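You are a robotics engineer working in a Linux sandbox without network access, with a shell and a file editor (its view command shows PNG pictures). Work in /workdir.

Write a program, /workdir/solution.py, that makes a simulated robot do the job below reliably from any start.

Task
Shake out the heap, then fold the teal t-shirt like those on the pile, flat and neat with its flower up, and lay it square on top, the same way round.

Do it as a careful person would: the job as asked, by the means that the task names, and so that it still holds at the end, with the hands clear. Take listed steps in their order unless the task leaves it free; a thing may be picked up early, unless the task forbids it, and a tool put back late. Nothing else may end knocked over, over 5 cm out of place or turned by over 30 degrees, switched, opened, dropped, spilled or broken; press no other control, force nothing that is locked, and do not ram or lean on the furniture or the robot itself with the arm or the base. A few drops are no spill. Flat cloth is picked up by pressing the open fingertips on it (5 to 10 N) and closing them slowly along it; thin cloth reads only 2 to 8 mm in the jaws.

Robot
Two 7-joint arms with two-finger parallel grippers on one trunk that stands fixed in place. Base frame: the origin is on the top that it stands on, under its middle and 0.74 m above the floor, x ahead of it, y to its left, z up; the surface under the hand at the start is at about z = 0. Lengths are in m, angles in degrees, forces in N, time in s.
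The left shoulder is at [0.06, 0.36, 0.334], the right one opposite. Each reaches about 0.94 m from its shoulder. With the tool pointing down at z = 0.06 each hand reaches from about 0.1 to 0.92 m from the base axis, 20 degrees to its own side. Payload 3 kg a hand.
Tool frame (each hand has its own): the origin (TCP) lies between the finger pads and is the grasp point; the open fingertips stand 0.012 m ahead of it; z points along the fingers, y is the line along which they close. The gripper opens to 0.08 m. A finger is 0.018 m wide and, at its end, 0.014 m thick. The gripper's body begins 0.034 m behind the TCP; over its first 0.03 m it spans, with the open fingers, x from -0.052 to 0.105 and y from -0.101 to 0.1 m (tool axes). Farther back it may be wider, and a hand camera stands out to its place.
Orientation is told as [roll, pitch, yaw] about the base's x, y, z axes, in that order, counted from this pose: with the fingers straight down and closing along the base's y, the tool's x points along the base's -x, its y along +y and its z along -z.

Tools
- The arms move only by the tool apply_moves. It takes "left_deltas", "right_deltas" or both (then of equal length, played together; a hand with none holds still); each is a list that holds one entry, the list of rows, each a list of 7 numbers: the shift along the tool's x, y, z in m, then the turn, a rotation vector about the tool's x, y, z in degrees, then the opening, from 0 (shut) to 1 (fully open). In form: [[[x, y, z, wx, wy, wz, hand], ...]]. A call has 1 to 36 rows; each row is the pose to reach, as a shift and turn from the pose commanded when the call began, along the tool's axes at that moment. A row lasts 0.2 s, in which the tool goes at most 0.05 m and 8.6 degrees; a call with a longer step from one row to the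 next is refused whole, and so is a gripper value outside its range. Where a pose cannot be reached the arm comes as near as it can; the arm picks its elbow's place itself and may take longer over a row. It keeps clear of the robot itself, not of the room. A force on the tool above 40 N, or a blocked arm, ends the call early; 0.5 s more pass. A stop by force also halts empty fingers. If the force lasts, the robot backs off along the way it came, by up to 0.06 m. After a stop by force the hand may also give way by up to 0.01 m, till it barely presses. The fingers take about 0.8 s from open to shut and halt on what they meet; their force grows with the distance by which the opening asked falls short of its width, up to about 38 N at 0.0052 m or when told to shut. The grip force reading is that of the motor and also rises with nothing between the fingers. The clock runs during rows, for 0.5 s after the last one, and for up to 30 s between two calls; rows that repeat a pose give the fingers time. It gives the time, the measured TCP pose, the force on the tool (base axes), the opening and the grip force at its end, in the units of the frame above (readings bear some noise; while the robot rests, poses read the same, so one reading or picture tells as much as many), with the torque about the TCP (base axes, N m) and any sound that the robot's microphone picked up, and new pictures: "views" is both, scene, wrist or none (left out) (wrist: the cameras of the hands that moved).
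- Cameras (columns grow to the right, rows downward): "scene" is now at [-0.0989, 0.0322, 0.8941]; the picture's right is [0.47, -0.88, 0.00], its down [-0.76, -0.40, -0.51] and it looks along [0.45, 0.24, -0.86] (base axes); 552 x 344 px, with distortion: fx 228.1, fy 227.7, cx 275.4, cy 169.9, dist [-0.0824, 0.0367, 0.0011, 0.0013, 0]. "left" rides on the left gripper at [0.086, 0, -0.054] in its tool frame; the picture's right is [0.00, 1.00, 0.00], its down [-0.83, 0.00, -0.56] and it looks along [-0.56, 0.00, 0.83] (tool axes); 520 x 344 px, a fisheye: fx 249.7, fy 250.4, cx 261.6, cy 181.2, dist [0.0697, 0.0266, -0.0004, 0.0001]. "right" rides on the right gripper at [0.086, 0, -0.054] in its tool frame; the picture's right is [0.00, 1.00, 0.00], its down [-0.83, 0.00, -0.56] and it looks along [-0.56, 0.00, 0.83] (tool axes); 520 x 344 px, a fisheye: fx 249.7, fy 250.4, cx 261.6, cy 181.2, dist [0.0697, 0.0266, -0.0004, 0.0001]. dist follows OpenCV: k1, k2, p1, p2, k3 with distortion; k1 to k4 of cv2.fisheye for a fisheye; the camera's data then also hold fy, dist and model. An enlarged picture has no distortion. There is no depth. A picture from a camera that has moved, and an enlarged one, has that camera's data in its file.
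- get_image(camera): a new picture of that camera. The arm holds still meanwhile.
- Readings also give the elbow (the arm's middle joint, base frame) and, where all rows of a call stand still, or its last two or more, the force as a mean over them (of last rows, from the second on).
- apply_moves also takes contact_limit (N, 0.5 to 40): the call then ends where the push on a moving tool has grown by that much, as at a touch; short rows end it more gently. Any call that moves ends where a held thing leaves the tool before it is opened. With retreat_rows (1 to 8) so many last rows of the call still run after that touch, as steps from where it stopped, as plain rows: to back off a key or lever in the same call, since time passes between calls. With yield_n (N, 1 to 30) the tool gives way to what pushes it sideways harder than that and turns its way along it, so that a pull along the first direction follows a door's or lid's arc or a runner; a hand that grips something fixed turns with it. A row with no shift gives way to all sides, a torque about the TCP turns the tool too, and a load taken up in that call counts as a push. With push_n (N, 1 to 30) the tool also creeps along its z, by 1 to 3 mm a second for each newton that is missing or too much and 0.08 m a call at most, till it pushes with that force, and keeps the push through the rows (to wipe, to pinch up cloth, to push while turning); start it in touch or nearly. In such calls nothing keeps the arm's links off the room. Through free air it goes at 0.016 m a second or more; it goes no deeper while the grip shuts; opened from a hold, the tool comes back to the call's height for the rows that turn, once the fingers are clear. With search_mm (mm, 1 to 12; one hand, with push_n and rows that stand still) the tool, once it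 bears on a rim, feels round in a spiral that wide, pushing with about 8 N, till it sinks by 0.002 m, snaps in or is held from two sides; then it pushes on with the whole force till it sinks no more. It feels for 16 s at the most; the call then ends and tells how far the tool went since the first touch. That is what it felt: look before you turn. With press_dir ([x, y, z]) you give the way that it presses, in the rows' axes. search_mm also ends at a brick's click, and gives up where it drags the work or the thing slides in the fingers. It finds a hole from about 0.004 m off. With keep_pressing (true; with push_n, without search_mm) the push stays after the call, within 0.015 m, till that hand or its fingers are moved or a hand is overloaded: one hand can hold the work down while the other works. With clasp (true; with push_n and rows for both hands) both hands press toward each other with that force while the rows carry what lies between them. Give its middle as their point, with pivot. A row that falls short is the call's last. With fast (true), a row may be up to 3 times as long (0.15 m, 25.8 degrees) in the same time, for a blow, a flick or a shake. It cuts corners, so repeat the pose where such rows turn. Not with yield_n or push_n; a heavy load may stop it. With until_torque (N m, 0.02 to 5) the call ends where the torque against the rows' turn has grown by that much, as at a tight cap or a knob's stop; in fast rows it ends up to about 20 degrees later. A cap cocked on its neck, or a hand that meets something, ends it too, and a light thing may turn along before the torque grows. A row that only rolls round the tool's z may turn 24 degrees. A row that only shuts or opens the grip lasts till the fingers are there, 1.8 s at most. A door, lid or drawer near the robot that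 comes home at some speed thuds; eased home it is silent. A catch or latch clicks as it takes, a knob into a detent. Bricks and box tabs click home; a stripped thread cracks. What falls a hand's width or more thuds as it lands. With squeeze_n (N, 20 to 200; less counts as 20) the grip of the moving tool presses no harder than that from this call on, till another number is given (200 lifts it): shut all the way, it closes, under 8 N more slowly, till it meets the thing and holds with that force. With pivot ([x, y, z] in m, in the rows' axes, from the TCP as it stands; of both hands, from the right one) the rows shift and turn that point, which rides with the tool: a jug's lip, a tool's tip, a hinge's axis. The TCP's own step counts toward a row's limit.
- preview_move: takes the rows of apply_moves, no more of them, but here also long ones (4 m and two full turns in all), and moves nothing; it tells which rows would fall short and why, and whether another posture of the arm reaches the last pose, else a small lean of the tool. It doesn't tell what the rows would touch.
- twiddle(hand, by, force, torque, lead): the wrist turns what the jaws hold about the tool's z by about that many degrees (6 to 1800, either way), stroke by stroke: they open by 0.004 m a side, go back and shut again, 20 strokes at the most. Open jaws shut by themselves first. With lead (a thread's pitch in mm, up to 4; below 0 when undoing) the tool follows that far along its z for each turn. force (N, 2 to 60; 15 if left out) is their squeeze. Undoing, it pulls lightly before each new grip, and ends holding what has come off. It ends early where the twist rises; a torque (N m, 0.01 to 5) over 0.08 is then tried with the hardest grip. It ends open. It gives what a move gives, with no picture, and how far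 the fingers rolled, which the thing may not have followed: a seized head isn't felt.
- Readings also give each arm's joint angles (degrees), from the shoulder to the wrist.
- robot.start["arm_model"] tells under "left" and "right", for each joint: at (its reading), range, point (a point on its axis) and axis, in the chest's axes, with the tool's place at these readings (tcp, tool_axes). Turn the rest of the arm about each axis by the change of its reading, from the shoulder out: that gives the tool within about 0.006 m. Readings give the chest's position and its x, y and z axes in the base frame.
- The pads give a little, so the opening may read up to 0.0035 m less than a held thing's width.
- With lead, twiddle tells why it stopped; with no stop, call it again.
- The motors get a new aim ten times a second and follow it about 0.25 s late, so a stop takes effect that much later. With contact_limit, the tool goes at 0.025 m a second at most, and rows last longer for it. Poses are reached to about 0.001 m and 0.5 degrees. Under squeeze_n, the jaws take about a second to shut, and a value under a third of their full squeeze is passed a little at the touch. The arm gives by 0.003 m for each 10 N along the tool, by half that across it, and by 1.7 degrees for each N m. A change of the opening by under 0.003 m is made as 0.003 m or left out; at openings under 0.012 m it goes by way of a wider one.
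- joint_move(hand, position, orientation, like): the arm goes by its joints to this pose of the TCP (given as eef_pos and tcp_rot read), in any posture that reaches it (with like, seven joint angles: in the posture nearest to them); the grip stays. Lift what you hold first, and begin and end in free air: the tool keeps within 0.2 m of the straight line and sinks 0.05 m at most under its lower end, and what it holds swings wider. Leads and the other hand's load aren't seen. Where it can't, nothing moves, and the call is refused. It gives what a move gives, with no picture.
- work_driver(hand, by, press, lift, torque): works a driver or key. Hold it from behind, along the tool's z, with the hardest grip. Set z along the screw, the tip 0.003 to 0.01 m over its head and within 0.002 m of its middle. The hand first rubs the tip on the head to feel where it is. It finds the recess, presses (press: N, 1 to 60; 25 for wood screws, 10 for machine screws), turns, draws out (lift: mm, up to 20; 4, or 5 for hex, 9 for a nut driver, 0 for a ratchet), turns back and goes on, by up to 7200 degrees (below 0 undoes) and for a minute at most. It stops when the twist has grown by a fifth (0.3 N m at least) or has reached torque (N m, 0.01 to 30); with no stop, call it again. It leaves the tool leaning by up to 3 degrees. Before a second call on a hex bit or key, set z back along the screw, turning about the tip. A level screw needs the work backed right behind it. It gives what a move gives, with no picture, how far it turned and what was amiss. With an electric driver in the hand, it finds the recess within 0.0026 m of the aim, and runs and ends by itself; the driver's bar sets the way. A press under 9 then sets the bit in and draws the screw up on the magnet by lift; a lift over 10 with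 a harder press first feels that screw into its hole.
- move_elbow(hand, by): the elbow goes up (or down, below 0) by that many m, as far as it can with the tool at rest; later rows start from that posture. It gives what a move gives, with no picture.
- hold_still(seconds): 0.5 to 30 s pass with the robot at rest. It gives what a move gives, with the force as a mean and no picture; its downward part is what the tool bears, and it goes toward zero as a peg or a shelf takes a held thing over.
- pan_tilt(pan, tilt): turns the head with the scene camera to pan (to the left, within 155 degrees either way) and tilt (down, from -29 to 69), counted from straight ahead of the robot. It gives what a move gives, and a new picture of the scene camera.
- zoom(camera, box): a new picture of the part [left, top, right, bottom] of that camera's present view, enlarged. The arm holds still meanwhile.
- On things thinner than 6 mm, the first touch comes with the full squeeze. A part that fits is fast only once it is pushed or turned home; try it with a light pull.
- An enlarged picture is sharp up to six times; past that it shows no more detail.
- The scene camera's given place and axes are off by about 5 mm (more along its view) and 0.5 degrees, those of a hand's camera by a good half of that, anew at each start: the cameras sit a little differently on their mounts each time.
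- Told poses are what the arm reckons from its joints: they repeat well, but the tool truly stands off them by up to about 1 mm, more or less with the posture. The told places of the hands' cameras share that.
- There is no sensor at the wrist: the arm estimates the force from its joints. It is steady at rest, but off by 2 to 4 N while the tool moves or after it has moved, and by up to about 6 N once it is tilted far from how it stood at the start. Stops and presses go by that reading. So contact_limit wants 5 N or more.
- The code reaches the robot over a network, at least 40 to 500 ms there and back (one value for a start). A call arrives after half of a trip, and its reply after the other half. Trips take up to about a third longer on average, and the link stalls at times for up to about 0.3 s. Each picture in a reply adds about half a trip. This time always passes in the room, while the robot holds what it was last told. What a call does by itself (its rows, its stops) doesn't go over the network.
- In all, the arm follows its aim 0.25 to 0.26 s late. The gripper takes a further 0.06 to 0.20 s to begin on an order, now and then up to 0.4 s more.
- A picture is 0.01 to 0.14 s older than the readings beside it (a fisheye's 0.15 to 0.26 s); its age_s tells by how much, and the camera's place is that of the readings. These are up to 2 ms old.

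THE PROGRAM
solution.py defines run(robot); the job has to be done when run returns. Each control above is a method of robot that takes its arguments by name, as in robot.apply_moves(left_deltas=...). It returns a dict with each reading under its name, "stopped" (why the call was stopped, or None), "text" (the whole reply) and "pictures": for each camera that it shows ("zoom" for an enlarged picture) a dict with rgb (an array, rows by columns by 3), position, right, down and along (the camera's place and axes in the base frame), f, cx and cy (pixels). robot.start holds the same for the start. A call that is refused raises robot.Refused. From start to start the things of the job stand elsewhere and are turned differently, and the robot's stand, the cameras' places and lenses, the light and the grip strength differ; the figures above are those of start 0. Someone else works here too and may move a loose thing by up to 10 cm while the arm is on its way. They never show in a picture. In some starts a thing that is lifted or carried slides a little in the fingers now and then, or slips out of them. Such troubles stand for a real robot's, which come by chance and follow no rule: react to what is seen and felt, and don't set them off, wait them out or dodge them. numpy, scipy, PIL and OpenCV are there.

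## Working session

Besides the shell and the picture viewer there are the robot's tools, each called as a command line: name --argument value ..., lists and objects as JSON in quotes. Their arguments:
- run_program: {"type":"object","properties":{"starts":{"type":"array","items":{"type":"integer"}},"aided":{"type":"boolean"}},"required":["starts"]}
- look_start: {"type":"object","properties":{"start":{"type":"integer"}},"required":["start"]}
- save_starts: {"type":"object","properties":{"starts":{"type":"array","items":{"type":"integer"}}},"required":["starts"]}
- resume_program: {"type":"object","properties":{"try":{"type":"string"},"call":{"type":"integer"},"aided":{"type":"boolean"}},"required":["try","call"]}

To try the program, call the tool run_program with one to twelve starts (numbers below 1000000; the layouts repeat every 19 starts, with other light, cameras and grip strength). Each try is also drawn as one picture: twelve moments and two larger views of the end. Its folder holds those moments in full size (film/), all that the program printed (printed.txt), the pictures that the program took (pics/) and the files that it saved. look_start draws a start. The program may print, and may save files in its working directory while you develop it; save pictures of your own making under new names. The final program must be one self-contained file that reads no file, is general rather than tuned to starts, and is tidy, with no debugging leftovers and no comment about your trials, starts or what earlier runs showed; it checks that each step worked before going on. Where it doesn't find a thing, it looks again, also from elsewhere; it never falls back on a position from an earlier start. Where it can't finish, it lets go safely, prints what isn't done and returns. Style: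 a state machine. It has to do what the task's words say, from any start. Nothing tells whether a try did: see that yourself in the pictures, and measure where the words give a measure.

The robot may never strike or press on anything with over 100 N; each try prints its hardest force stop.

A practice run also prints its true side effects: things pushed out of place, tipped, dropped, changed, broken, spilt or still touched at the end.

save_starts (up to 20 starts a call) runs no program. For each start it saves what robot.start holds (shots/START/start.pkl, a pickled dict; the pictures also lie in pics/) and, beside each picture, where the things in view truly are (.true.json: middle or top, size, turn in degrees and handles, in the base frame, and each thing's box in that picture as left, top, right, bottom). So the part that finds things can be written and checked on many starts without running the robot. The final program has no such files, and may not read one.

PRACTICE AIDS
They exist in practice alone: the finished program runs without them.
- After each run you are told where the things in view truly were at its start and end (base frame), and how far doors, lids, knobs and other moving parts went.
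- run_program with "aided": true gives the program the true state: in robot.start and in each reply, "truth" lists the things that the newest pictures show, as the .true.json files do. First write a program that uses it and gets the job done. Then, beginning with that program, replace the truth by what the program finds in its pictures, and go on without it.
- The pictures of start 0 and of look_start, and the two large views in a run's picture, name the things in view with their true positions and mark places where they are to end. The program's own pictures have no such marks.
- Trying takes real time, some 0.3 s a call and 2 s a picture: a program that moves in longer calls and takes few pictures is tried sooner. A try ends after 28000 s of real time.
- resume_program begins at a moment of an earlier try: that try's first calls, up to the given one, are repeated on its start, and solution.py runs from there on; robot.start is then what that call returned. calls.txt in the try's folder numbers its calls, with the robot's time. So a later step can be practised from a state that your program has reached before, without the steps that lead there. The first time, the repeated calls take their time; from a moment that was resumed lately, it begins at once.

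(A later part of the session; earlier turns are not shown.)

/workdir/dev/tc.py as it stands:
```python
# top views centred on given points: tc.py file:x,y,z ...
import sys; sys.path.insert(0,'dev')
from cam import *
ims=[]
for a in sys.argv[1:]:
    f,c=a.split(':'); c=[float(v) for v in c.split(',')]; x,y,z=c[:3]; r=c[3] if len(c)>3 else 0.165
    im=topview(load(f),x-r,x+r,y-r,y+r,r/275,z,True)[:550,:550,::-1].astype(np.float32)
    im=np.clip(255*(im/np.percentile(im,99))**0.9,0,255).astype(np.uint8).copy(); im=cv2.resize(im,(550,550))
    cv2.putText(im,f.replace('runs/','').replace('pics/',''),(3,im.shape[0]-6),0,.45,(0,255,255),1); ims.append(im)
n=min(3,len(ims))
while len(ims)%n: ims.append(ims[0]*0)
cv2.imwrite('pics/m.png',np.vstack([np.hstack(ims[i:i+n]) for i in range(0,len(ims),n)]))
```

```bash
cd /workdir; for r in runs/033_*; do echo == $r; grep -E "as_folded|as_body|PRINT|PILE|goal" $r/log.txt | cut -c1-200 | tail -14; grep STATE $r/log.txt | awk '{printf "%s:%s ", $2, $5}'; echo; ls $r/pics | grep png | tail -18 | tr '\n' ' '; echo; done
```

```text
== runs/033_start38
   as_folded Frame([0.055, 0.594] -16deg 0.224x0.182) [0.12, 0.576] 42.884 0.037
   as_folded Frame([0.055, 0.594] -16deg 0.224x0.182) [0.12, 0.576] 42.884 0.037
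   as_body Frame([0.688, -0.007] 179deg 0.426x0.307) flower 0.0 area 0.132
   as_folded None [0.472, -0.016] 40.136 0.037
PRINT check_packet: the packet is not square
PRINT The shirt lies folded on the pile.
survey:0 grab:9 hang:17 take_lowest:20 pass_over:26 take_lowest:29 spread_by_corners:35 examine:42 spread_by_sleeves:45 examine:53 spread_by_hem:56 check_flat:66 fold_side:69 fold_side:79 fold_half:89 check_packet:97 
024_scene.png 025_zoom.png 026_left.png 027_left.png 028_zoom.png 036_zoom.png 037_right.png 039_right.png 040_zoom.png 055_right.png 070_right.png 087_right.png 101_right.png 113_right.png 119_left.png 119_right.png 126_right.png 128_scene.png 
== runs/033_start42
   as_folded None None 0.0 0.03
   as_folded Frame([0.001, 0.588] -9deg 0.232x0.187) [0.068, 0.579] 45.201 0.039
   as_folded Frame([0.001, 0.588] -9deg 0.232x0.187) [0.068, 0.579] 45.201 0.039
   as_body Frame([0.597, -0.007] 178deg 0.442x0.323) flower 0.0 area 0.143
   as_folded Frame([0.316, 0.005] -1deg 0.221x0.189) [0.394, -0.005] 41.57 0.037
PRINT check_packet: the collar does not lie flat
PRINT The shirt lies folded on the pile.
survey:0 grab:15 hang:23 take_lowest:26 pass_over:32 take_lowest:35 spread_by_corners:41 examine:47 spread_by_sleeves:50 examine:58 spread_by_hem:61 check_flat:71 fold_side:74 fold_side:86 fold_half:97 check_packet:105 
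032_scene.png 033_zoom.png 034_left.png 035_left.png 036_zoom.png 044_zoom.png 045_right.png 047_right.png 048_zoom.png 061_left.png 076_left.png 093_left.png 106_right.png 121_right.png 127_left.png 127_right.png 134_right.png 136_scene.png 
== runs/033_start44
   as_folded Frame([0.097, 0.184] -7deg 0.221x0.182) [0.164, 0.175] 50.524 0.037
   as_folded Frame([0.097, 0.184] -7deg 0.221x0.182) [0.164, 0.175] 50.524 0.037
PRINT spread_by_sleeves: a move was stopped (stopped in row 10 (left hand): the force on the tool passed its limit at 40 N (the readings are from after the stop); the commanded pose is now the measure
PRINT spread_by_sleeves: a move was stopped (stopped in row 7 (left hand): the arm was blocked; the commanded pose is now the measured one)
PRINT The shirt lies folded on the pile.
survey:0 grab:9 hang:19 take_lowest:22 pass_over:28 take_lowest:31 spread_by_corners:37 examine:44 spread_by_sleeves:50 recover:53 hang:55 take_lowest:58 pass_over:64 take_lowest:67 spread_by_corners:73 examine:79 spread_by_sleeves:85 
041_zoom.png 042_left.png 043_left.png 045_zoom.png 060_right.png 064_right.png 076_scene.png 077_zoom.png 078_right.png 079_right.png 080_zoom.png 088_zoom.png 089_left.png 090_left.png 091_zoom.png 103_right.png 107_right.png 120_scene.png 
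== runs/033_start45
   as_folded Frame([0.106, 0.119] 18deg 0.218x0.181) [0.169, 0.139] 47.221 0.036
   as_folded Frame([0.106, 0.119] 18deg 0.218x0.181) [0.169, 0.139] 47.221 0.036
   as_body Frame([0.689, -0.172] -180deg 0.425x0.300) flower 48.815 area 0.126
   as_body Frame([0.7, -0.18] -180deg 0.422x0.306) flower 0.0 area 0.127
   as_folded Frame([0.434, -0.168] -1deg 0.230x0.210) [0.526, -0.181] 44.346 0.042
PRINT check_packet: the packet is not of the pile's size
PRINT The shirt lies folded on the pile.
survey:0 grab:9 hang:19 take_lowest:22 pass_over:28 take_lowest:31 spread_by_corners:37 examine:44 spread_by_sleeves:50 examine:58 spread_by_hem:61 check_flat:71 turn_over:74 spread_by_hem:86 check_flat:98 fold_side:101 fold_side:111 fold_half:121 check_packet:130 
031_right.png 033_zoom.png 041_zoom.png 042_left.png 043_left.png 045_zoom.png 059_right.png 063_right.png 079_right.png 096_right.png 111_right.png 129_right.png 140_right.png 152_right.png 158_left.png 158_right.png 166_right.png 168_scene.png 
== runs/033_start50
   as_folded Frame([0.136, 0.158] 7deg 0.221x0.183) [0.202, 0.167] 43.304 0.037
   as_body Frame([0.688, -0.135] -177deg 0.430x0.308) flower 39.992 area 0.132
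   as_body Frame([0.678, -0.132] -177deg 0.426x0.304) flower 0.0 area 0.13
   as_folded Frame([0.391, -0.141] 5deg 0.226x0.191) [0.476, -0.133] 38.045 0.038
   as_folded Frame([0.136, 0.157] 7deg 0.222x0.182) [0.202, 0.167] 42.71 0.037
   as_folded Frame([0.136, 0.157] 7deg 0.222x0.182) [0.202, 0.167] 42.71 0.037
   PILE [[[0.246, 0.17, 0.031], -84.0], [[0.258, 0.178, 0.01], -86.0]]
   PILE [[[0.244, 0.171, 0.031], -83.0], [[0.258, 0.179, 0.01], -86.0]]
   PILE [[[0.237, 0.177, 0.031], -81.0], [[0.256, 0.18, 0.01], -86.0]]
   PILE [[[0.237, 0.177, 0.031], -81.0], [[0.256, 0.18, 0.01], -86.0]]
   goal Frame([0.134, 0.157] 7deg 0.226x0.191) [[0.123, 0.252], [0.145, 0.062], [0.369, 0.088], [0.347, 0.278]]
   PILE [[[0.237, 0.177, 0.031], -81.0], [[0.256, 0.18, 0.01], -86.0]]
PRINT check_stack: the packet sticks out beyond the pile
PRINT The shirt lies folded on the pile.
survey:0 grab:9 hang:19 take_lowest:22 pass_over:28 take_lowest:31 spread_by_corners:37 examine:44 spread_by_sleeves:50 examine:58 spread_by_hem:64 check_flat:74 turn_over:77 spread_by_hem:90 check_flat:101 fold_side:104 fold_side:114 fold_half:126 check_packet:134 tow:140 check_stack:150 
130_right.png 142_right.png 156_right.png 161_left.png 161_right.png 168_right.png 172_right.png 177_left.png 177_scene.png 178_left.png 178_scene.png 179_left.png 179_scene.png 180_left.png 180_scene.png 185_right.png 187_scene.png 188_scene.png 
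== runs/033_start53
   as_folded Frame([0.015, 0.634] -31deg 0.224x0.181) [0.07, 0.6] 41.12 0.037
   as_folded Frame([0.015, 0.634] -31deg 0.224x0.181) [0.07, 0.6] 41.12 0.037
   as_body Frame([0.593, 0.002] -176deg 0.431x0.311) flower 0.0 area 0.131
   as_folded Frame([0.323, -0.016] 5deg 0.222x0.180) [0.398, -0.003] 45.851 0.035
   as_folded Frame([0.007, 0.631] -30deg 0.221x0.182) [0.068, 0.596] 42.263 0.037
   as_folded Frame([0.007, 0.631] -30deg 0.221x0.182) [0.068, 0.596] 42.263 0.037
   PILE [[[0.107, 0.573, 0.031], -121.0], [[0.115, 0.576, 0.01], -123.0]]
   PILE [[[0.115, 0.576, 0.01], -123.0], [[0.107, 0.573, 0.031], -121.0]]
   PILE [[[0.114, 0.577, 0.01], -123.0], [[0.095, 0.583, 0.031], -121.0]]
   PILE [[[0.084, 0.591, 0.031], -123.0], [[0.109, 0.58, 0.01], -124.0]]
   goal Frame([0.007, 0.631] -30deg 0.222x0.180) [[0.052, 0.709], [-0.038, 0.553], [0.155, 0.442], [0.244, 0.598]]
   PILE []
PRINT check_stack: the packet does not lie square on the pile
PRINT The shirt lies folded on the pile.
survey:0 grab:14 hang:22 take_lowest:25 pass_over:31 take_lowest:34 spread_by_corners:40 examine:46 spread_by_sleeves:49 examine:58 spread_by_hem:61 check_flat:71 fold_side:74 fold_side:85 fold_half:95 check_packet:103 tow:109 check_stack:119 
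093_right.png 107_right.png 119_right.png 125_left.png 125_right.png 132_right.png 135_left.png 141_left.png 141_scene.png 142_left.png 142_scene.png 143_left.png 143_scene.png 144_left.png 144_scene.png 149_left.png 151_scene.png 152_scene.png 
```

```bash
cd /workdir; python3 dev/tc.py runs/033_start38/pics/126_right.png:0.5,-0.01,0.02 runs/033_start42/pics/134_right.png:0.42,0,0.02 runs/033_start45/pics/166_right.png:0.54,-0.17,0.02 runs/033_start50/pics/168_right.png:0.5,-0.13,0.02 runs/033_start53/pics/132_right.png:0.43,0,0.02 runs/033_start50/pics/185_right.png:0.24,0.18,0.055; cp pics/m.png pics/m1.png;  python3 dev/tc.py runs/033_start53/pics/149_left.png:0.1,0.57,0.055 runs/033_start53/pics/135_left.png:0.1,0.57,0.03 runs/033_start50/pics/172_right.png:0.24,0.18,0.03; for r in runs/033_*; do echo $r; grep TRUE $r/log.txt | tail -1 | cut -c1-330; done
```

```text
runs/033_start38
#101 TRUE {"corners":[[0.399,0.073,0.034],[0.416,-0.122,0.013],[0.613,-0.079,0.01],[0.602,0.072,0.015]],"top_z":0.044,"own_corners":[[0.584,0.02,0.013],[0.576,-0.073,0.005],[0.526,-0.015,0.005],[0.436,0.084,0.021]],"lies_open":0.27,"neck":[0.608,0.004,0.002]}
runs/033_start42
#109 TRUE {"corners":[[0.317,0.091,0.027],[0.311,-0.086,0.014],[0.528,-0.08,0.02],[0.521,0.092,0.014]],"top_z":0.036,"own_corners":[[0.499,0.033,0.01],[0.495,-0.036,0.012],[0.428,-0.048,0.016],[0.424,0.062,0.009]],"lies_open":0.28,"neck":[0.53,-0.001,0.002]}
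runs/033_start44
#94 TRUE {"corners":[[0.224,-0.403,0.007],[0.529,-0.395,0.002],[0.569,-0.072,0.003],[0.242,0.03,0.004]],"top_z":0.036,"own_corners":[[0.529,-0.395,0.002],[0.569,-0.072,0.003],[0.251,0.035,0.016],[0.274,-0.401,0.013]],"lies_open":0.73,"neck":[0.335,-0.188,0.006]}
runs/033_start45
#134 TRUE {"corners":[[0.445,-0.066,0.019],[0.437,-0.267,0.023],[0.652,-0.272,0.005],[0.649,-0.079,0.001]],"top_z":0.034,"own_corners":[[0.604,-0.109,0.009],[0.595,-0.215,0.013],[0.573,-0.172,0.005],[0.567,-0.139,0.021]],"lies_open":0.33,"neck":[0.659,-0.191,0.002]}
runs/033_start50
#155 TRUE {"corners":[[0.122,0.261,0.062],[0.149,0.079,0.061],[0.358,0.12,0.066],[0.312,0.298,0.057]],"top_z":0.076,"own_corners":[[0.309,0.245,0.052],[0.316,0.132,0.053],[0.291,0.151,0.053],[0.226,0.267,0.058]],"lies_open":0.29,"neck":[0.34,0.215,0.043]}
runs/033_start53
#124 TRUE {"corners":[[-0.004,0.528,0.056],[0.152,0.46,0.042],[0.213,0.611,0.065],[0.046,0.684,0.049]],"top_z":0.089,"own_corners":[[0.176,0.565,0.05],[0.133,0.493,0.054],[0.1,0.539,0.061],[0.113,0.592,0.05]],"lies_open":0.24,"neck":[0.177,0.545,0.055]}
```

View /workdir/pics/m1.png

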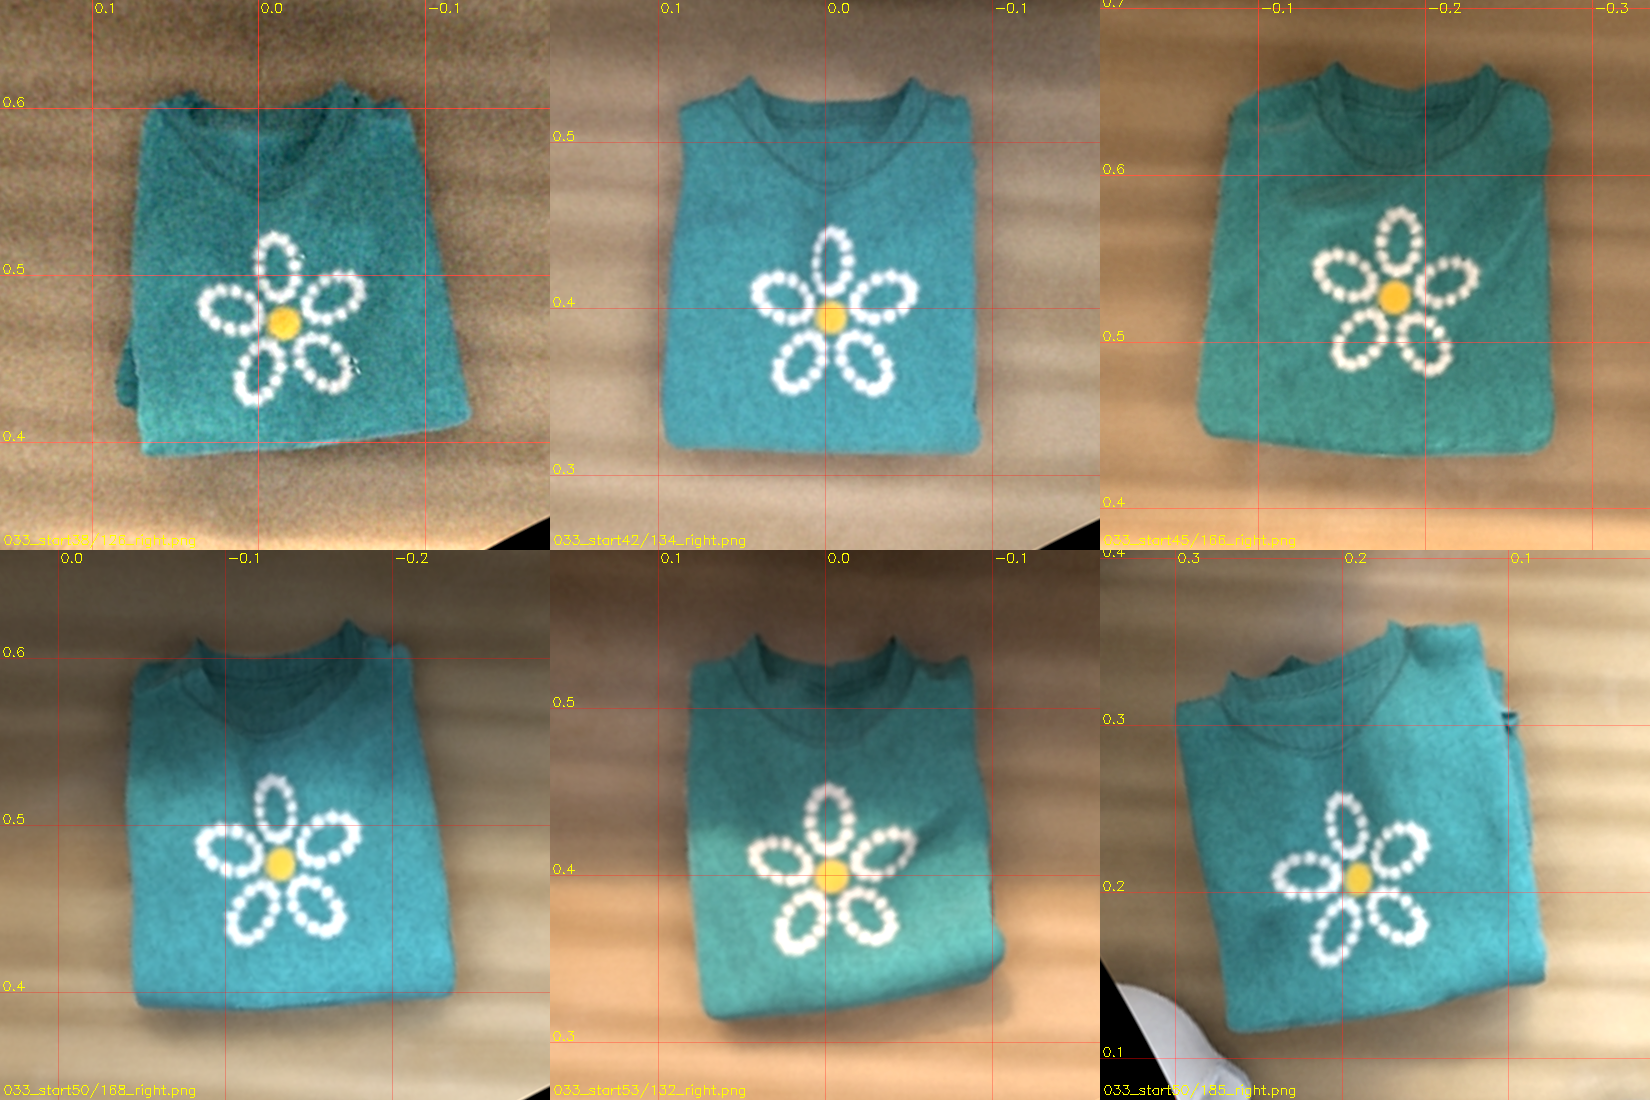

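View /workdir/pics/m.png

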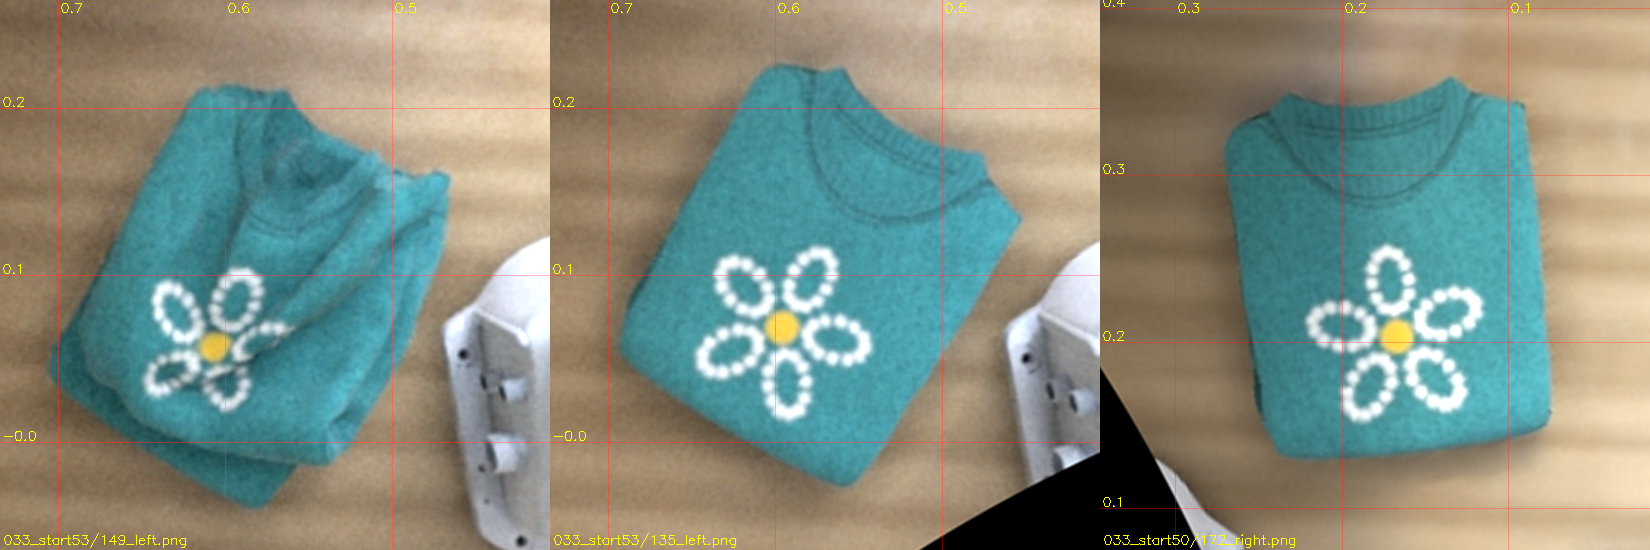

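```bash
cd /workdir; python3 dev/tc.py runs/033_start38/pics/{087,101,113}_right.png:0.46,0,0.008,0.27 runs/033_start45/pics/{129,140,152}_right.png:0.47,-0.18,0.008,0.27; cp pics/m.png pics/m1.png; python3 dev/tc.py runs/033_start42/pics/{093_left,106_right,121_right}.png:0.37,0,0.008,0.27 runs/033_start50/pics/{130,142,156}_right.png:0.46,-0.14,0.008,0.27 runs/033_start53/pics/{093,107,119}_right.png:0.37,0,0.008,0.27; for r in 38 45 42 50 53; do echo $r; sed -n '/STATE fold_side/,/STATE check_packet/p' runs/033_start$r/log.txt | grep -E "pinch|let_go|!!" | cut -c1-210; done
```

```text
38
   pinch {'left': [[0.37, -0.198, 0.015], -179.218, [0.643, 0.009, -0.766]], 'right': [[0.659, -0.143, 0.014], -23.218, [0.314, -0.135, -0.94]]}
   let_go {'left': [[0.368, -0.029, 0.025], -179.218, [0.643, 0.009, -0.766]], 'right': [[0.658, -0.062, 0.025], -23.218, [0.314, -0.135, -0.94]]}
   pinch {'left': [[0.655, 0.137, 0.014], 24.782, [0.311, 0.143, -0.94]], 'right': [[0.365, 0.176, 0.015], 168.782, [0.631, -0.125, -0.766]]}
   let_go {'left': [[0.656, 0.039, 0.025], 24.782, [0.311, 0.143, -0.94]], 'right': [[0.367, 0.006, 0.025], 168.782, [0.631, -0.125, -0.766]]}
   pinch {'left': [[0.277, 0.034, 0.018], -104.218, [0.145, 0.23, -0.962]], 'right': [[0.291, -0.099, 0.019], -59.218, [-0.309, 0.639, -0.704]]}
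   let_go {'left': [[0.565, 0.05, 0.036], -105.046, [0.389, 0.23, -0.892]], 'right': [[0.567, -0.083, 0.036], -53.84, [0.085, 0.639, -0.765]]}
45
   pinch {'left': [[0.38, -0.368, 0.014], -12.837, [0.333, -0.076, -0.94]], 'right': [[0.655, -0.315, 0.014], -24.837, [0.31, -0.144, -0.94]]}
   let_go {'left': [[0.383, -0.186, 0.025], -12.837, [0.333, -0.076, -0.94]], 'right': [[0.656, -0.233, 0.025], -24.837, [0.31, -0.144, -0.94]]}
   pinch {'left': [[0.659, -0.044, 0.014], -0.837, [0.342, -0.005, -0.94]], 'right': [[0.385, -0.018, 0.014], 155.163, [0.31, -0.144, -0.94]]}
   let_go {'left': [[0.658, -0.124, 0.025], -0.837, [0.342, -0.005, -0.94]], 'right': [[0.383, -0.129, 0.025], 155.163, [0.31, -0.144, -0.94]]}
   pinch {'left': [[0.311, -0.085, 0.016], -105.837, [0.084, -0.024, -0.996]], 'right': [[0.299, -0.247, 0.019], -45.837, [-0.294, 0.411, -0.863]]}
   let_go {'left': [[0.582, -0.098, 0.036], -109.071, [0.571, -0.024, -0.821]], 'right': [[0.58, -0.26, 0.036], -39.656, [0.177, 0.411, -0.894]]}
42
   pinch {'left': [[0.256, -0.194, 0.013], -169.334, [0.171, 0.032, -0.985]], 'right': [[0.554, -0.153, 0.014], -25.334, [0.309, -0.146, -0.94]]}
   let_go {'left': [[0.26, -0.015, 0.025], -169.334, [0.171, 0.032, -0.985]], 'right': [[0.556, -0.056, 0.025], -25.334, [0.309, -0.146, -0.94]]}
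   pinch {'left': [[0.56, 0.135, 0.014], 10.666, [0.336, 0.063, -0.94]], 'right': [[0.265, 0.186, 0.013], 178.666, [0.174, -0.004, -0.985]]}
#87 apply n=15 t=179.9 w=1033 | l 0.523 0.151 0.110 F -2.4 -1.3 0.7 w 0.0351 q 1 16 19 140 -56 16 81 | r 0.278 0.107 0.123 F 0.9 0.6 1.7 w 0.0348 q 41 16 24 134 -31 33 -62 !! right hand out of reach, approached
   let_go {'left': [[0.558, 0.049, 0.025], 10.666, [0.336, 0.063, -0.94]], 'right': [[0.261, 0.026, 0.025], 178.666, [0.174, -0.004, -0.985]]}
   pinch {'left': [[0.194, 0.078, 0.018], -106.334, [0.154, 0.225, -0.962]], 'right': [[0.182, -0.069, 0.019], -46.334, [-0.444, 0.554, -0.704]]}
   let_go {'left': [[0.485, 0.07, 0.036], -107.276, [0.397, 0.225, -0.89]], 'right': [[0.482, -0.077, 0.036], -40.163, [-0.032, 0.554, -0.832]]}
50
   pinch {'left': [[0.366, -0.318, 0.014], -9.044, [0.338, -0.054, -0.94]], 'right': [[0.655, -0.271, 0.014], -21.044, [0.319, -0.123, -0.94]]}
   let_go {'left': [[0.359, -0.185, 0.025], -9.044, [0.338, -0.054, -0.94]], 'right': [[0.65, -0.187, 0.025], -21.044, [0.319, -0.123, -0.94]]}
   pinch {'left': [[0.64, 0.004, 0.013], 2.956, [0.173, 0.009, -0.985]], 'right': [[0.347, 0.041, 0.013], 2.956, [0.173, 0.009, -0.985]]}
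   let_go {'left': [[0.645, -0.08, 0.025], 2.956, [0.173, 0.009, -0.985]], 'right': [[0.356, -0.133, 0.025], 2.956, [0.173, 0.009, -0.985]]}
   pinch {'left': [[0.27, -0.081, 0.016], -102.044, [0.085, -0.018, -0.996]], 'right': [[0.278, -0.224, 0.019], -57.044, [-0.333, 0.627, -0.704]]}
   let_go {'left': [[0.555, -0.069, 0.036], -102.752, [0.34, -0.018, -0.94]], 'right': [[0.563, -0.213, 0.036], -51.461, [0.064, 0.627, -0.777]]}
53
   pinch {'left': [[0.279, -0.199, 0.013], -176.229, [0.173, 0.011, -0.985]], 'right': [[0.566, -0.131, 0.014], -8.229, [0.338, -0.049, -0.94]]}
   let_go {'left': [[0.269, -0.045, 0.025], -176.229, [0.173, 0.011, -0.985]], 'right': [[0.561, -0.06, 0.025], -8.229, [0.338, -0.049, -0.94]]}
   pinch {'left': [[0.548, 0.143, 0.014], 3.771, [0.341, 0.022, -0.94]], 'right': [[0.255, 0.169, 0.012], 3.771, [0.0, 0.0, -1.0]]}
   let_go {'left': [[0.554, 0.045, 0.025], 3.771, [0.341, 0.022, -0.94]], 'right': [[0.267, -0.005, 0.025], 3.771, [0.0, 0.0, -1.0]]}
   pinch {'left': [[0.185, 0.039, 0.019], 48.771, [-0.42, -0.572, -0.704]], 'right': [[0.198, -0.101, 0.018], 93.771, [0.101, -0.253, -0.962]]}
   let_go {'left': [[0.472, 0.062, 0.036], 42.672, [-0.011, -0.572, -0.82]], 'right': [[0.481, -0.079, 0.036], 94.584, [0.569, -0.253, -0.783]]}
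```

View /workdir/pics/m1.png

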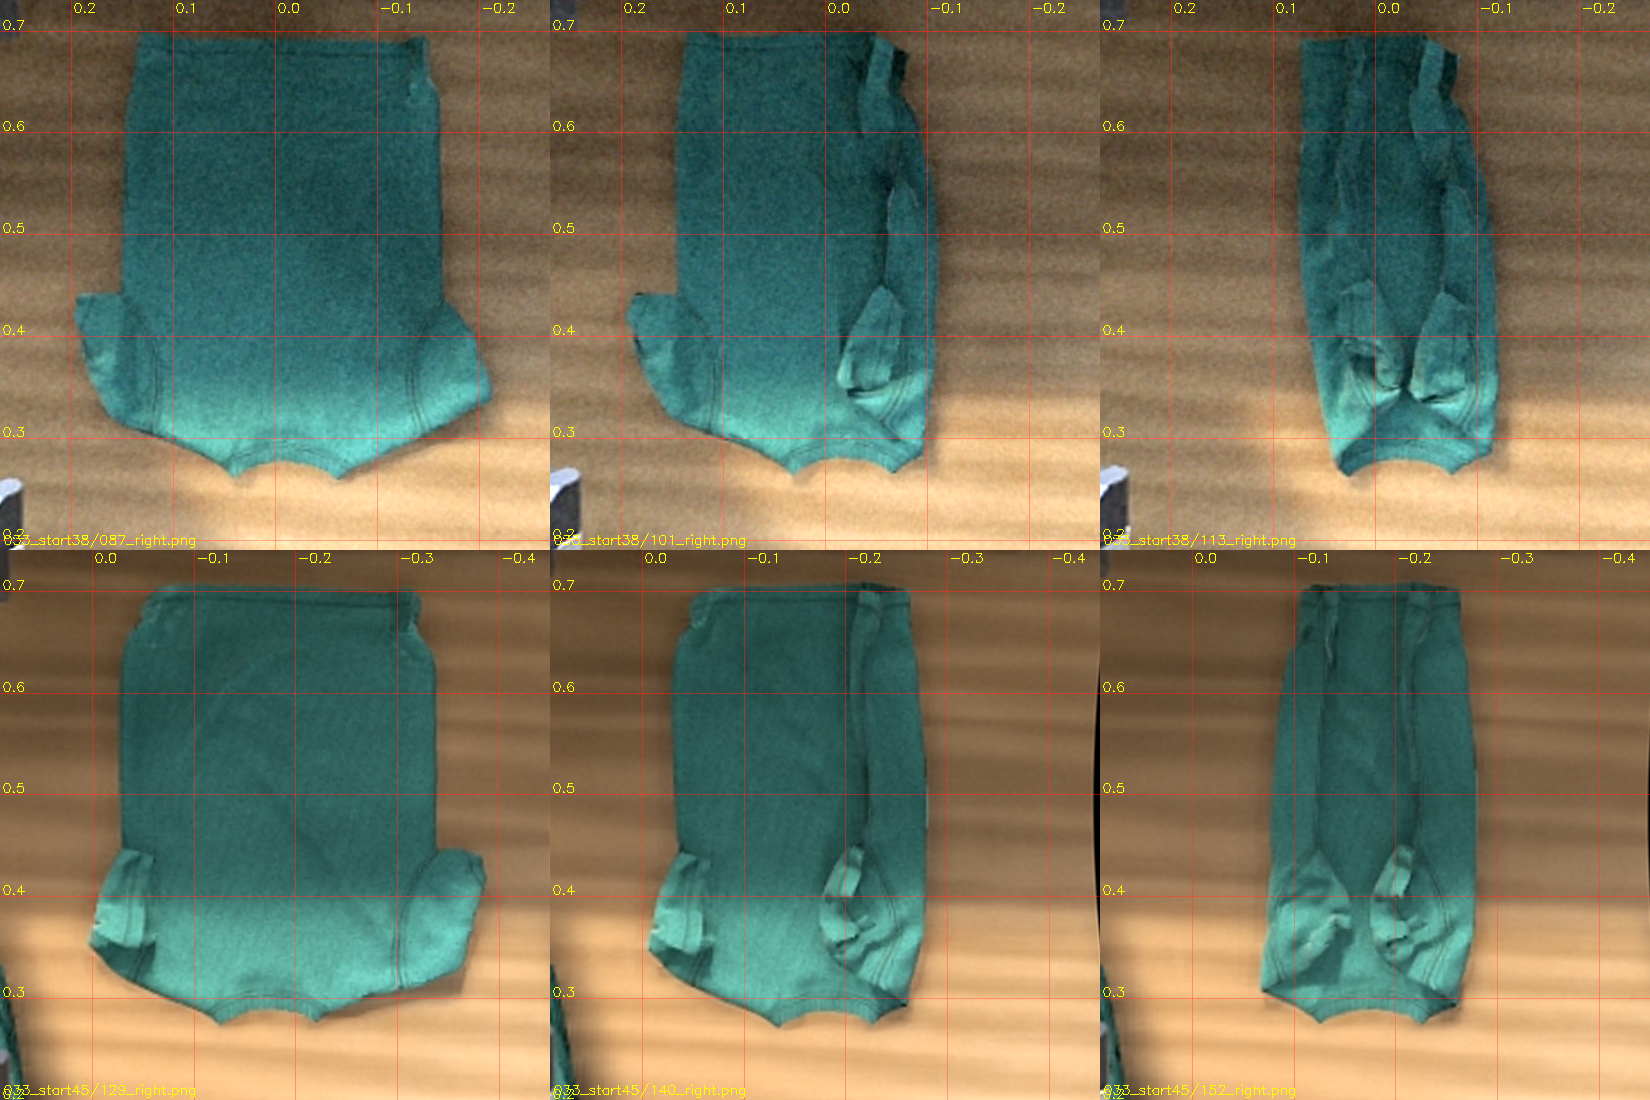

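View /workdir/pics/m.png

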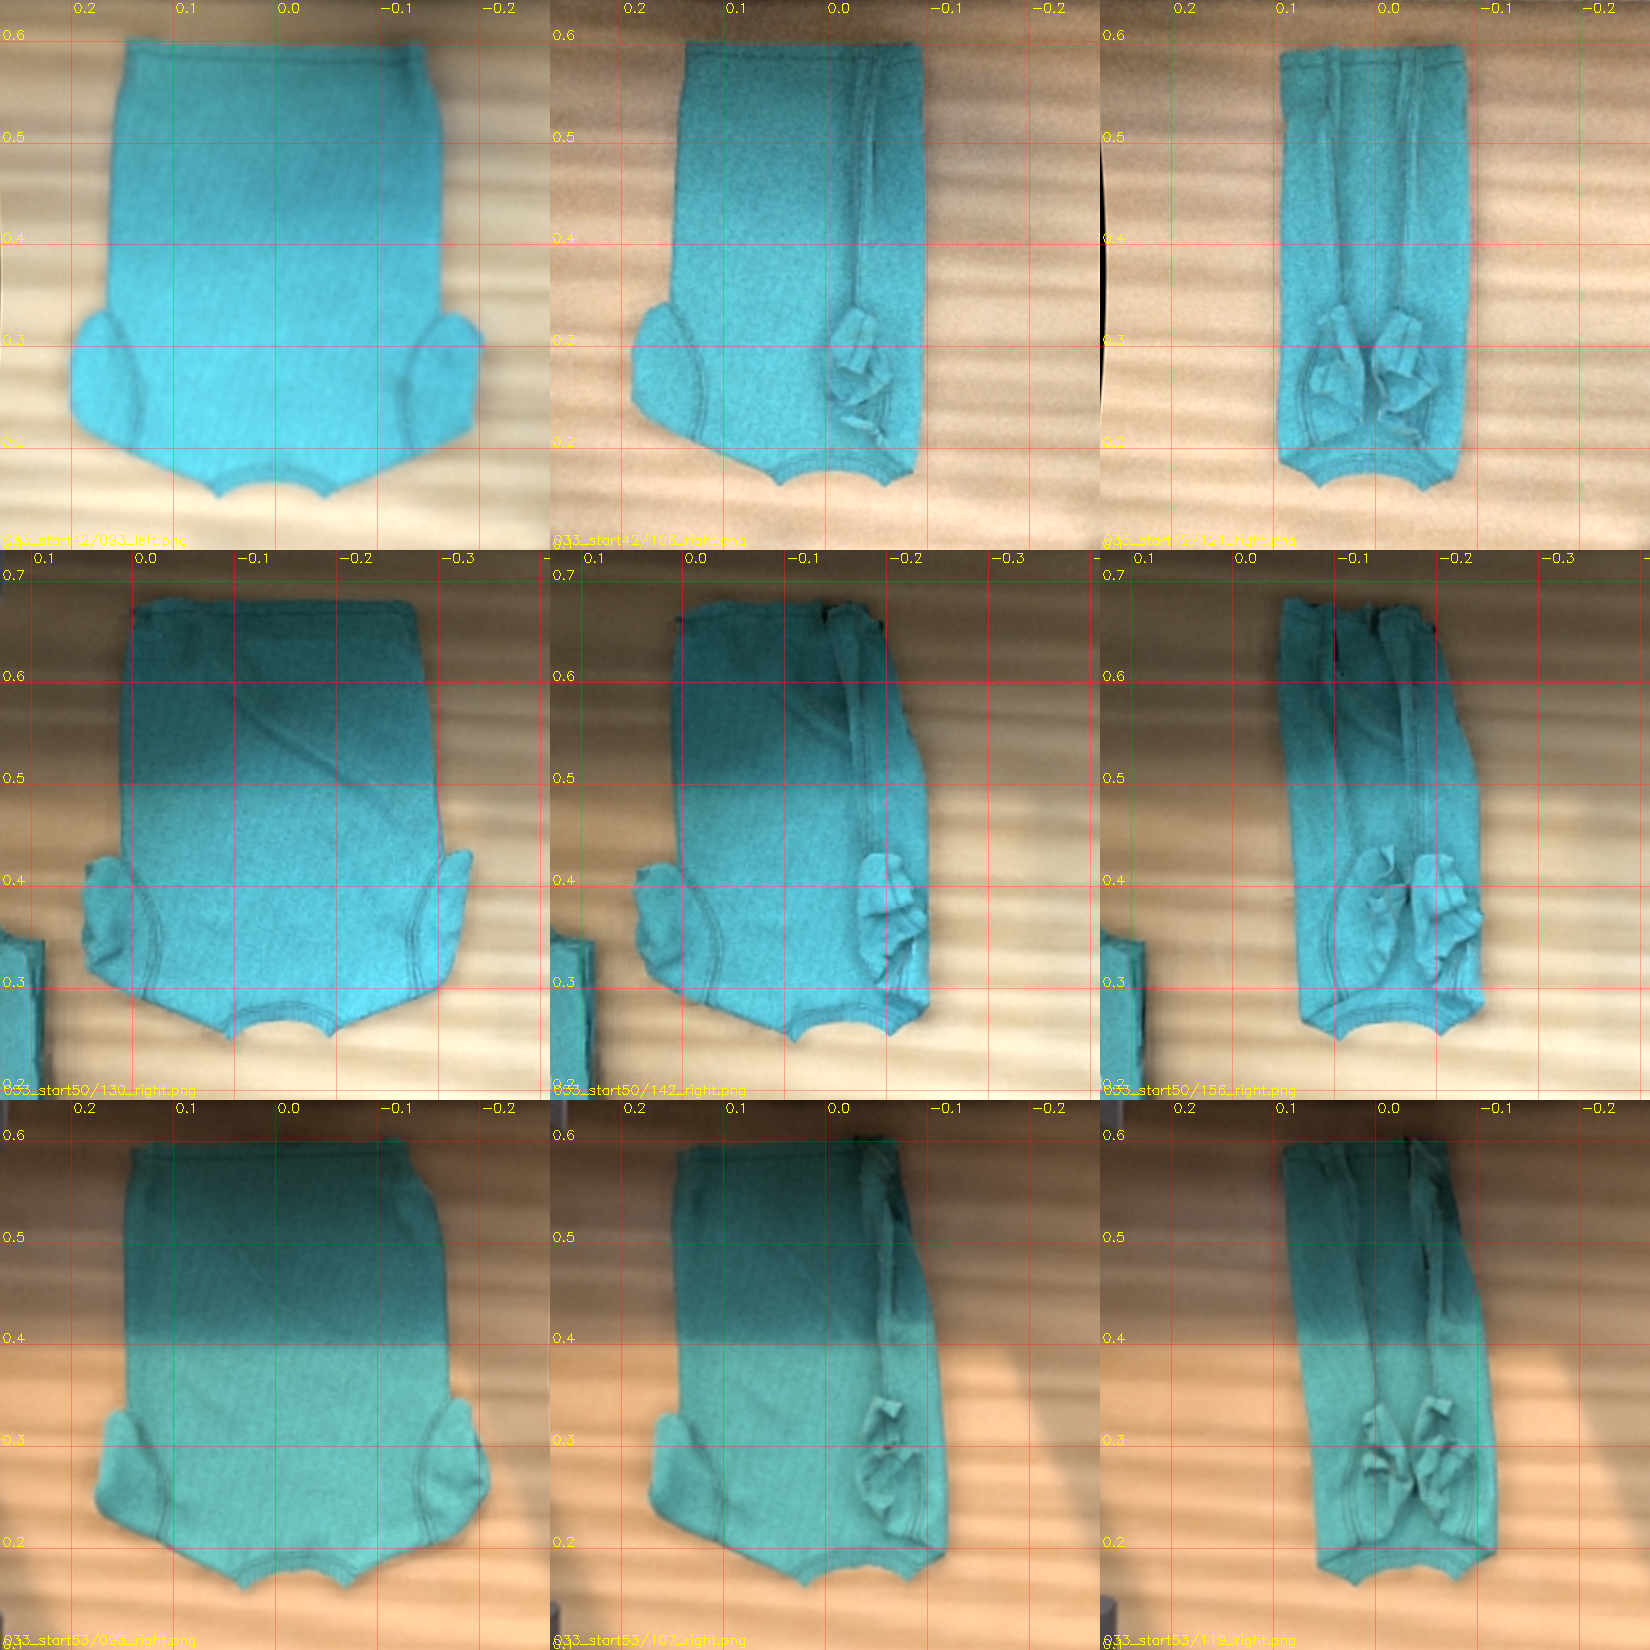

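```bash
cd /workdir; sed -n '/STATE examine/,$p' runs/033_start44/log.txt | grep -v TRUE | cut -c1-330 | sed -n '1,22p;48,80p'; grep TRUE runs/033_start44/log.txt | sed -n '1,100p' | grep -E "#(46|49|81|84) " | cut -c1-330
```

```text
STATE examine after call 44 wall 624
#45 apply n=9 t=95.9 w=627 | r 0.429 -0.090 0.437 F -2.4 1.7 -0.9 w 0.0800 q 12 -11 28 113 -12 91 -49
#47 apply n=9 t=100.0 w=634 | r 0.421 -0.509 0.360 F 0.5 0.4 0.0 w 0.0800 q -18 -29 -4 144 -2 65 -21
#48 apply n=9 t=103.5 w=638 | r 0.388 -0.147 0.497 F -0.8 1.8 -2.8 w 0.0800 q 13 -23 24 116 -9 98 -57
#50 apply n=9 t=106.9 w=644 | r 0.420 -0.510 0.360 F -1.6 2.4 0.1 w 0.0800 q -18 -29 -4 144 -2 66 -20
   table_edges [0.74, None]
   open_hem [None, None]
STATE spread_by_sleeves after call 50 wall 644
   pinch {'left': [[0.266, 0.017, 0.013], -60.0, [-0.087, 0.15, -0.985]], 'right': [[0.526, -0.315, 0.012], 0.0, [0.0, 0.0, -1.0]]}
#51 apply n=7 t=109.6 w=648 | l 0.272 0.005 0.084 F -0.5 -1.6 -1.2 w 0.0400 q 28 13 29 147 -12 33 8 | r 0.527 -0.315 0.081 F 0.2 -0.6 0.8 w 0.0400 q -4 16 9 143 -7 21 10
#52 apply n=3 t=111.1 w=653 | l 0.266 0.014 0.023 F 1.0 -0.6 -0.6 w 0.0400 q 33 23 22 146 -23 24 16 | r 0.527 -0.316 0.021 F -1.0 -0.1 0.2 w 0.0400 q -2 26 5 140 -10 14 13
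#53 apply n=12 t=123.9 w=771 | l 0.266 0.017 0.014 F 0.1 -1.5 -0.4 w 0.0037 q 34 24 20 146 -25 22 17 | r 0.527 -0.316 0.017 F 0.9 1.3 2.4 w 0.0040 q -1 27 5 140 -11 13 14 !! stopped in row 10 (left hand): the force on the tool passed its limit at 40 N (the readings are from after the stop); the commanded pose is now the measured
PRINT spread_by_sleeves: a move was stopped (stopped in row 10 (left hand): the force on the tool passed its limit at 40 N (the readings are from after the stop); the commanded pose is now the measured one)
STATE recover after call 53 wall 771
#54 apply n=1 t=125.2 w=783 | r 0.527 -0.316 0.017 F 1.2 1.5 2.1 w 0.0295 q -1 27 5 141 -11 13 14
#55 apply n=7 t=128.0 w=806 | r 0.420 -0.510 0.359 F 1.0 0.8 -1.1 w 0.0795 q -19 -29 -3 143 -2 66 -21
STATE hang after call 55 wall 806
#56 apply n=14 t=131.7 w=842 | l 0.451 -0.150 0.660 F 1.2 -0.3 -1.8 w 0.0037 q 25 9 32 68 -6 80 -5
#57 apply n=8 t=134.4 w=865 | l 0.451 -0.149 0.660 F 0.7 -0.1 -1.4 w 0.0037 q 25 9 32 68 -6 80 -5
STATE take_lowest after call 58 wall 876
#60 apply n=12 t=139.8 w=907 | r 0.501 -0.334 0.210 F 3.9 2.6 4.1 w 0.0795 q -22 31 -3 127 72 115 21
#61 apply n=4 t=141.7 w=920 | r 0.400 -0.333 0.210 F 3.1 1.2 3.0 w 0.0795 q -25 24 -6 142 64 114 12
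#85 apply n=9 t=192.1 w=1281 | r 0.421 -0.508 0.359 F 1.1 1.2 1.0 w 0.0800 q -16 -29 -6 144 -3 66 -20
   table_edges [0.74, None]
   open_hem [None, None]
STATE spread_by_sleeves after call 85 wall 1281
   pinch {'left': [[0.296, 0.019, 0.013], -30.0, [-0.15, 0.087, -0.985]], 'right': [[0.526, -0.344, 0.012], 0.0, [0.0, 0.0, -1.0]]}
#86 apply n=7 t=195.3 w=1285 | l 0.307 0.013 0.082 F -0.1 -0.6 -0.7 w 0.0400 q 40 13 13 145 2 32 22 | r 0.526 -0.343 0.081 F 0.2 1.0 -0.3 w 0.0400 q -4 15 5 144 -4 21 5
#87 apply n=3 t=196.9 w=1292 | l 0.297 0.019 0.022 F 0.7 0.0 -0.1 w 0.0400 q 43 22 10 145 1 22 22 | r 0.525 -0.343 0.020 F 1.5 2.1 -0.6 w 0.0400 q -2 26 3 141 -6 13 6
#88 apply n=12 t=206.2 w=1379 | l 0.296 0.019 0.017 F 1.0 -1.8 6.7 w 0.0032 q 43 23 10 145 0 21 22 | r 0.525 -0.343 0.015 F 2.1 1.4 6.4 w 0.0032 q -2 27 3 141 -6 12 6
#89 apply n=16 t=210.8 w=1415 | l 0.620 0.015 0.373 F 1.2 -1.5 -1.5 w 0.0032 q 30 10 6 106 -30 52 22 | r 0.620 -0.396 0.371 F 1.2 2.0 -1.3 w 0.0032 q -5 -4 -1 119 11 57 -12
#90 apply n=15 t=214.7 w=1442 | l 0.259 0.017 0.024 F 1.4 -1.4 -0.5 w 0.0032 q 52 20 6 148 -46 20 71 | r 0.259 -0.394 0.027 F -1.9 2.9 -1.5 w 0.0032 q -8 16 -4 160 8 47 -20
   let_go {'left': [[0.26, 0.015, 0.026], -29.628, [0.147, 0.147, -0.978]], 'right': [[0.26, -0.395, 0.029], -4.768, [-0.641, 0.223, -0.734]]}
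#91 apply n=1 t=220.6 w=1488 | l 0.260 0.017 0.024 F 1.1 -0.9 -1.0 w 0.0403 q 52 20 6 148 -46 20 71 | r 0.259 -0.394 0.027 F -2.2 2.5 -1.7 w 0.0403 q -8 16 -4 160 8 47 -20
#92 apply n=3 t=222.1 w=1501 | l 0.249 0.006 0.092 F 0.9 -1.5 -1.9 w 0.0403 q 48 8 14 152 -30 28 60 | r 0.304 -0.410 0.079 F -1.5 3.1 0.5 w 0.0403 q -8 9 -5 154 5 60 -18
#93 apply n=7 t=224.7 w=1506 | l 0.401 0.263 0.336 F 2.0 -0.7 -0.1 w 0.0800 q 30 -36 -12 152 -9 63 20 | r 0.408 -0.499 0.335 F 1.2 0.5 -1.1 w 0.0800 q -12 -28 -9 145 -4 67 -18 !! the left forearm leant on something, up to 18 N stopped in row 7 (left hand): the arm was blocked; the commanded pose is now the measured one
PRINT spread_by_sleeves: a move was stopped (stopped in row 7 (left hand): the arm was blocked; the commanded pose is now the measured one)
DEV STOP
PRINT The shirt lies folded on the pile.
#46 TRUE {"corners":[[0.258,0.033,0.011],[0.27,-0.468,0.007],[0.545,-0.359,0.004],[0.526,-0.041,0.015]],"top_z":0.028,"own_corners":[[0.535,-0.365,0.006],[0.503,-0.063,0.002],[0.271,0.029,0.018],[0.281,-0.463,0.016]],"lies_open":0.69,"neck":[0.343,-0.215,0.008]}
#49 TRUE {"corners":[[0.258,0.033,0.011],[0.27,-0.468,0.007],[0.545,-0.359,0.004],[0.526,-0.041,0.015]],"top_z":0.028,"own_corners":[[0.535,-0.365,0.006],[0.503,-0.063,0.002],[0.271,0.029,0.018],[0.281,-0.463,0.016]],"lies_open":0.69,"neck":[0.343,-0.215,0.008]}
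#81 TRUE {"corners":[[0.268,-0.493,0.006],[0.551,-0.37,0.002],[0.467,-0.059,0.002],[0.288,0.037,0.01]],"top_z":0.025,"own_corners":[[0.268,-0.493,0.006],[0.475,-0.259,0.016],[0.296,0.039,0.016],[0.553,-0.359,0.002]],"lies_open":0.66,"neck":[0.488,-0.109,0.002]}
#84 TRUE {"corners":[[0.268,-0.493,0.006],[0.551,-0.37,0.002],[0.467,-0.059,0.002],[0.288,0.037,0.01]],"top_z":0.025,"own_corners":[[0.268,-0.493,0.006],[0.475,-0.259,0.016],[0.296,0.039,0.016],[0.553,-0.359,0.002]],"lies_open":0.66,"neck":[0.488,-0.109,0.002]}
```

```bash
cd /workdir; python3 dev/tc.py runs/033_start44/pics/{060,064}_right.png:0.46,-0.15,0.008,0.33  runs/033_start44/pics/107_right.png:0.46,-0.15,0.008,0.33
```

```text
(no output)
```

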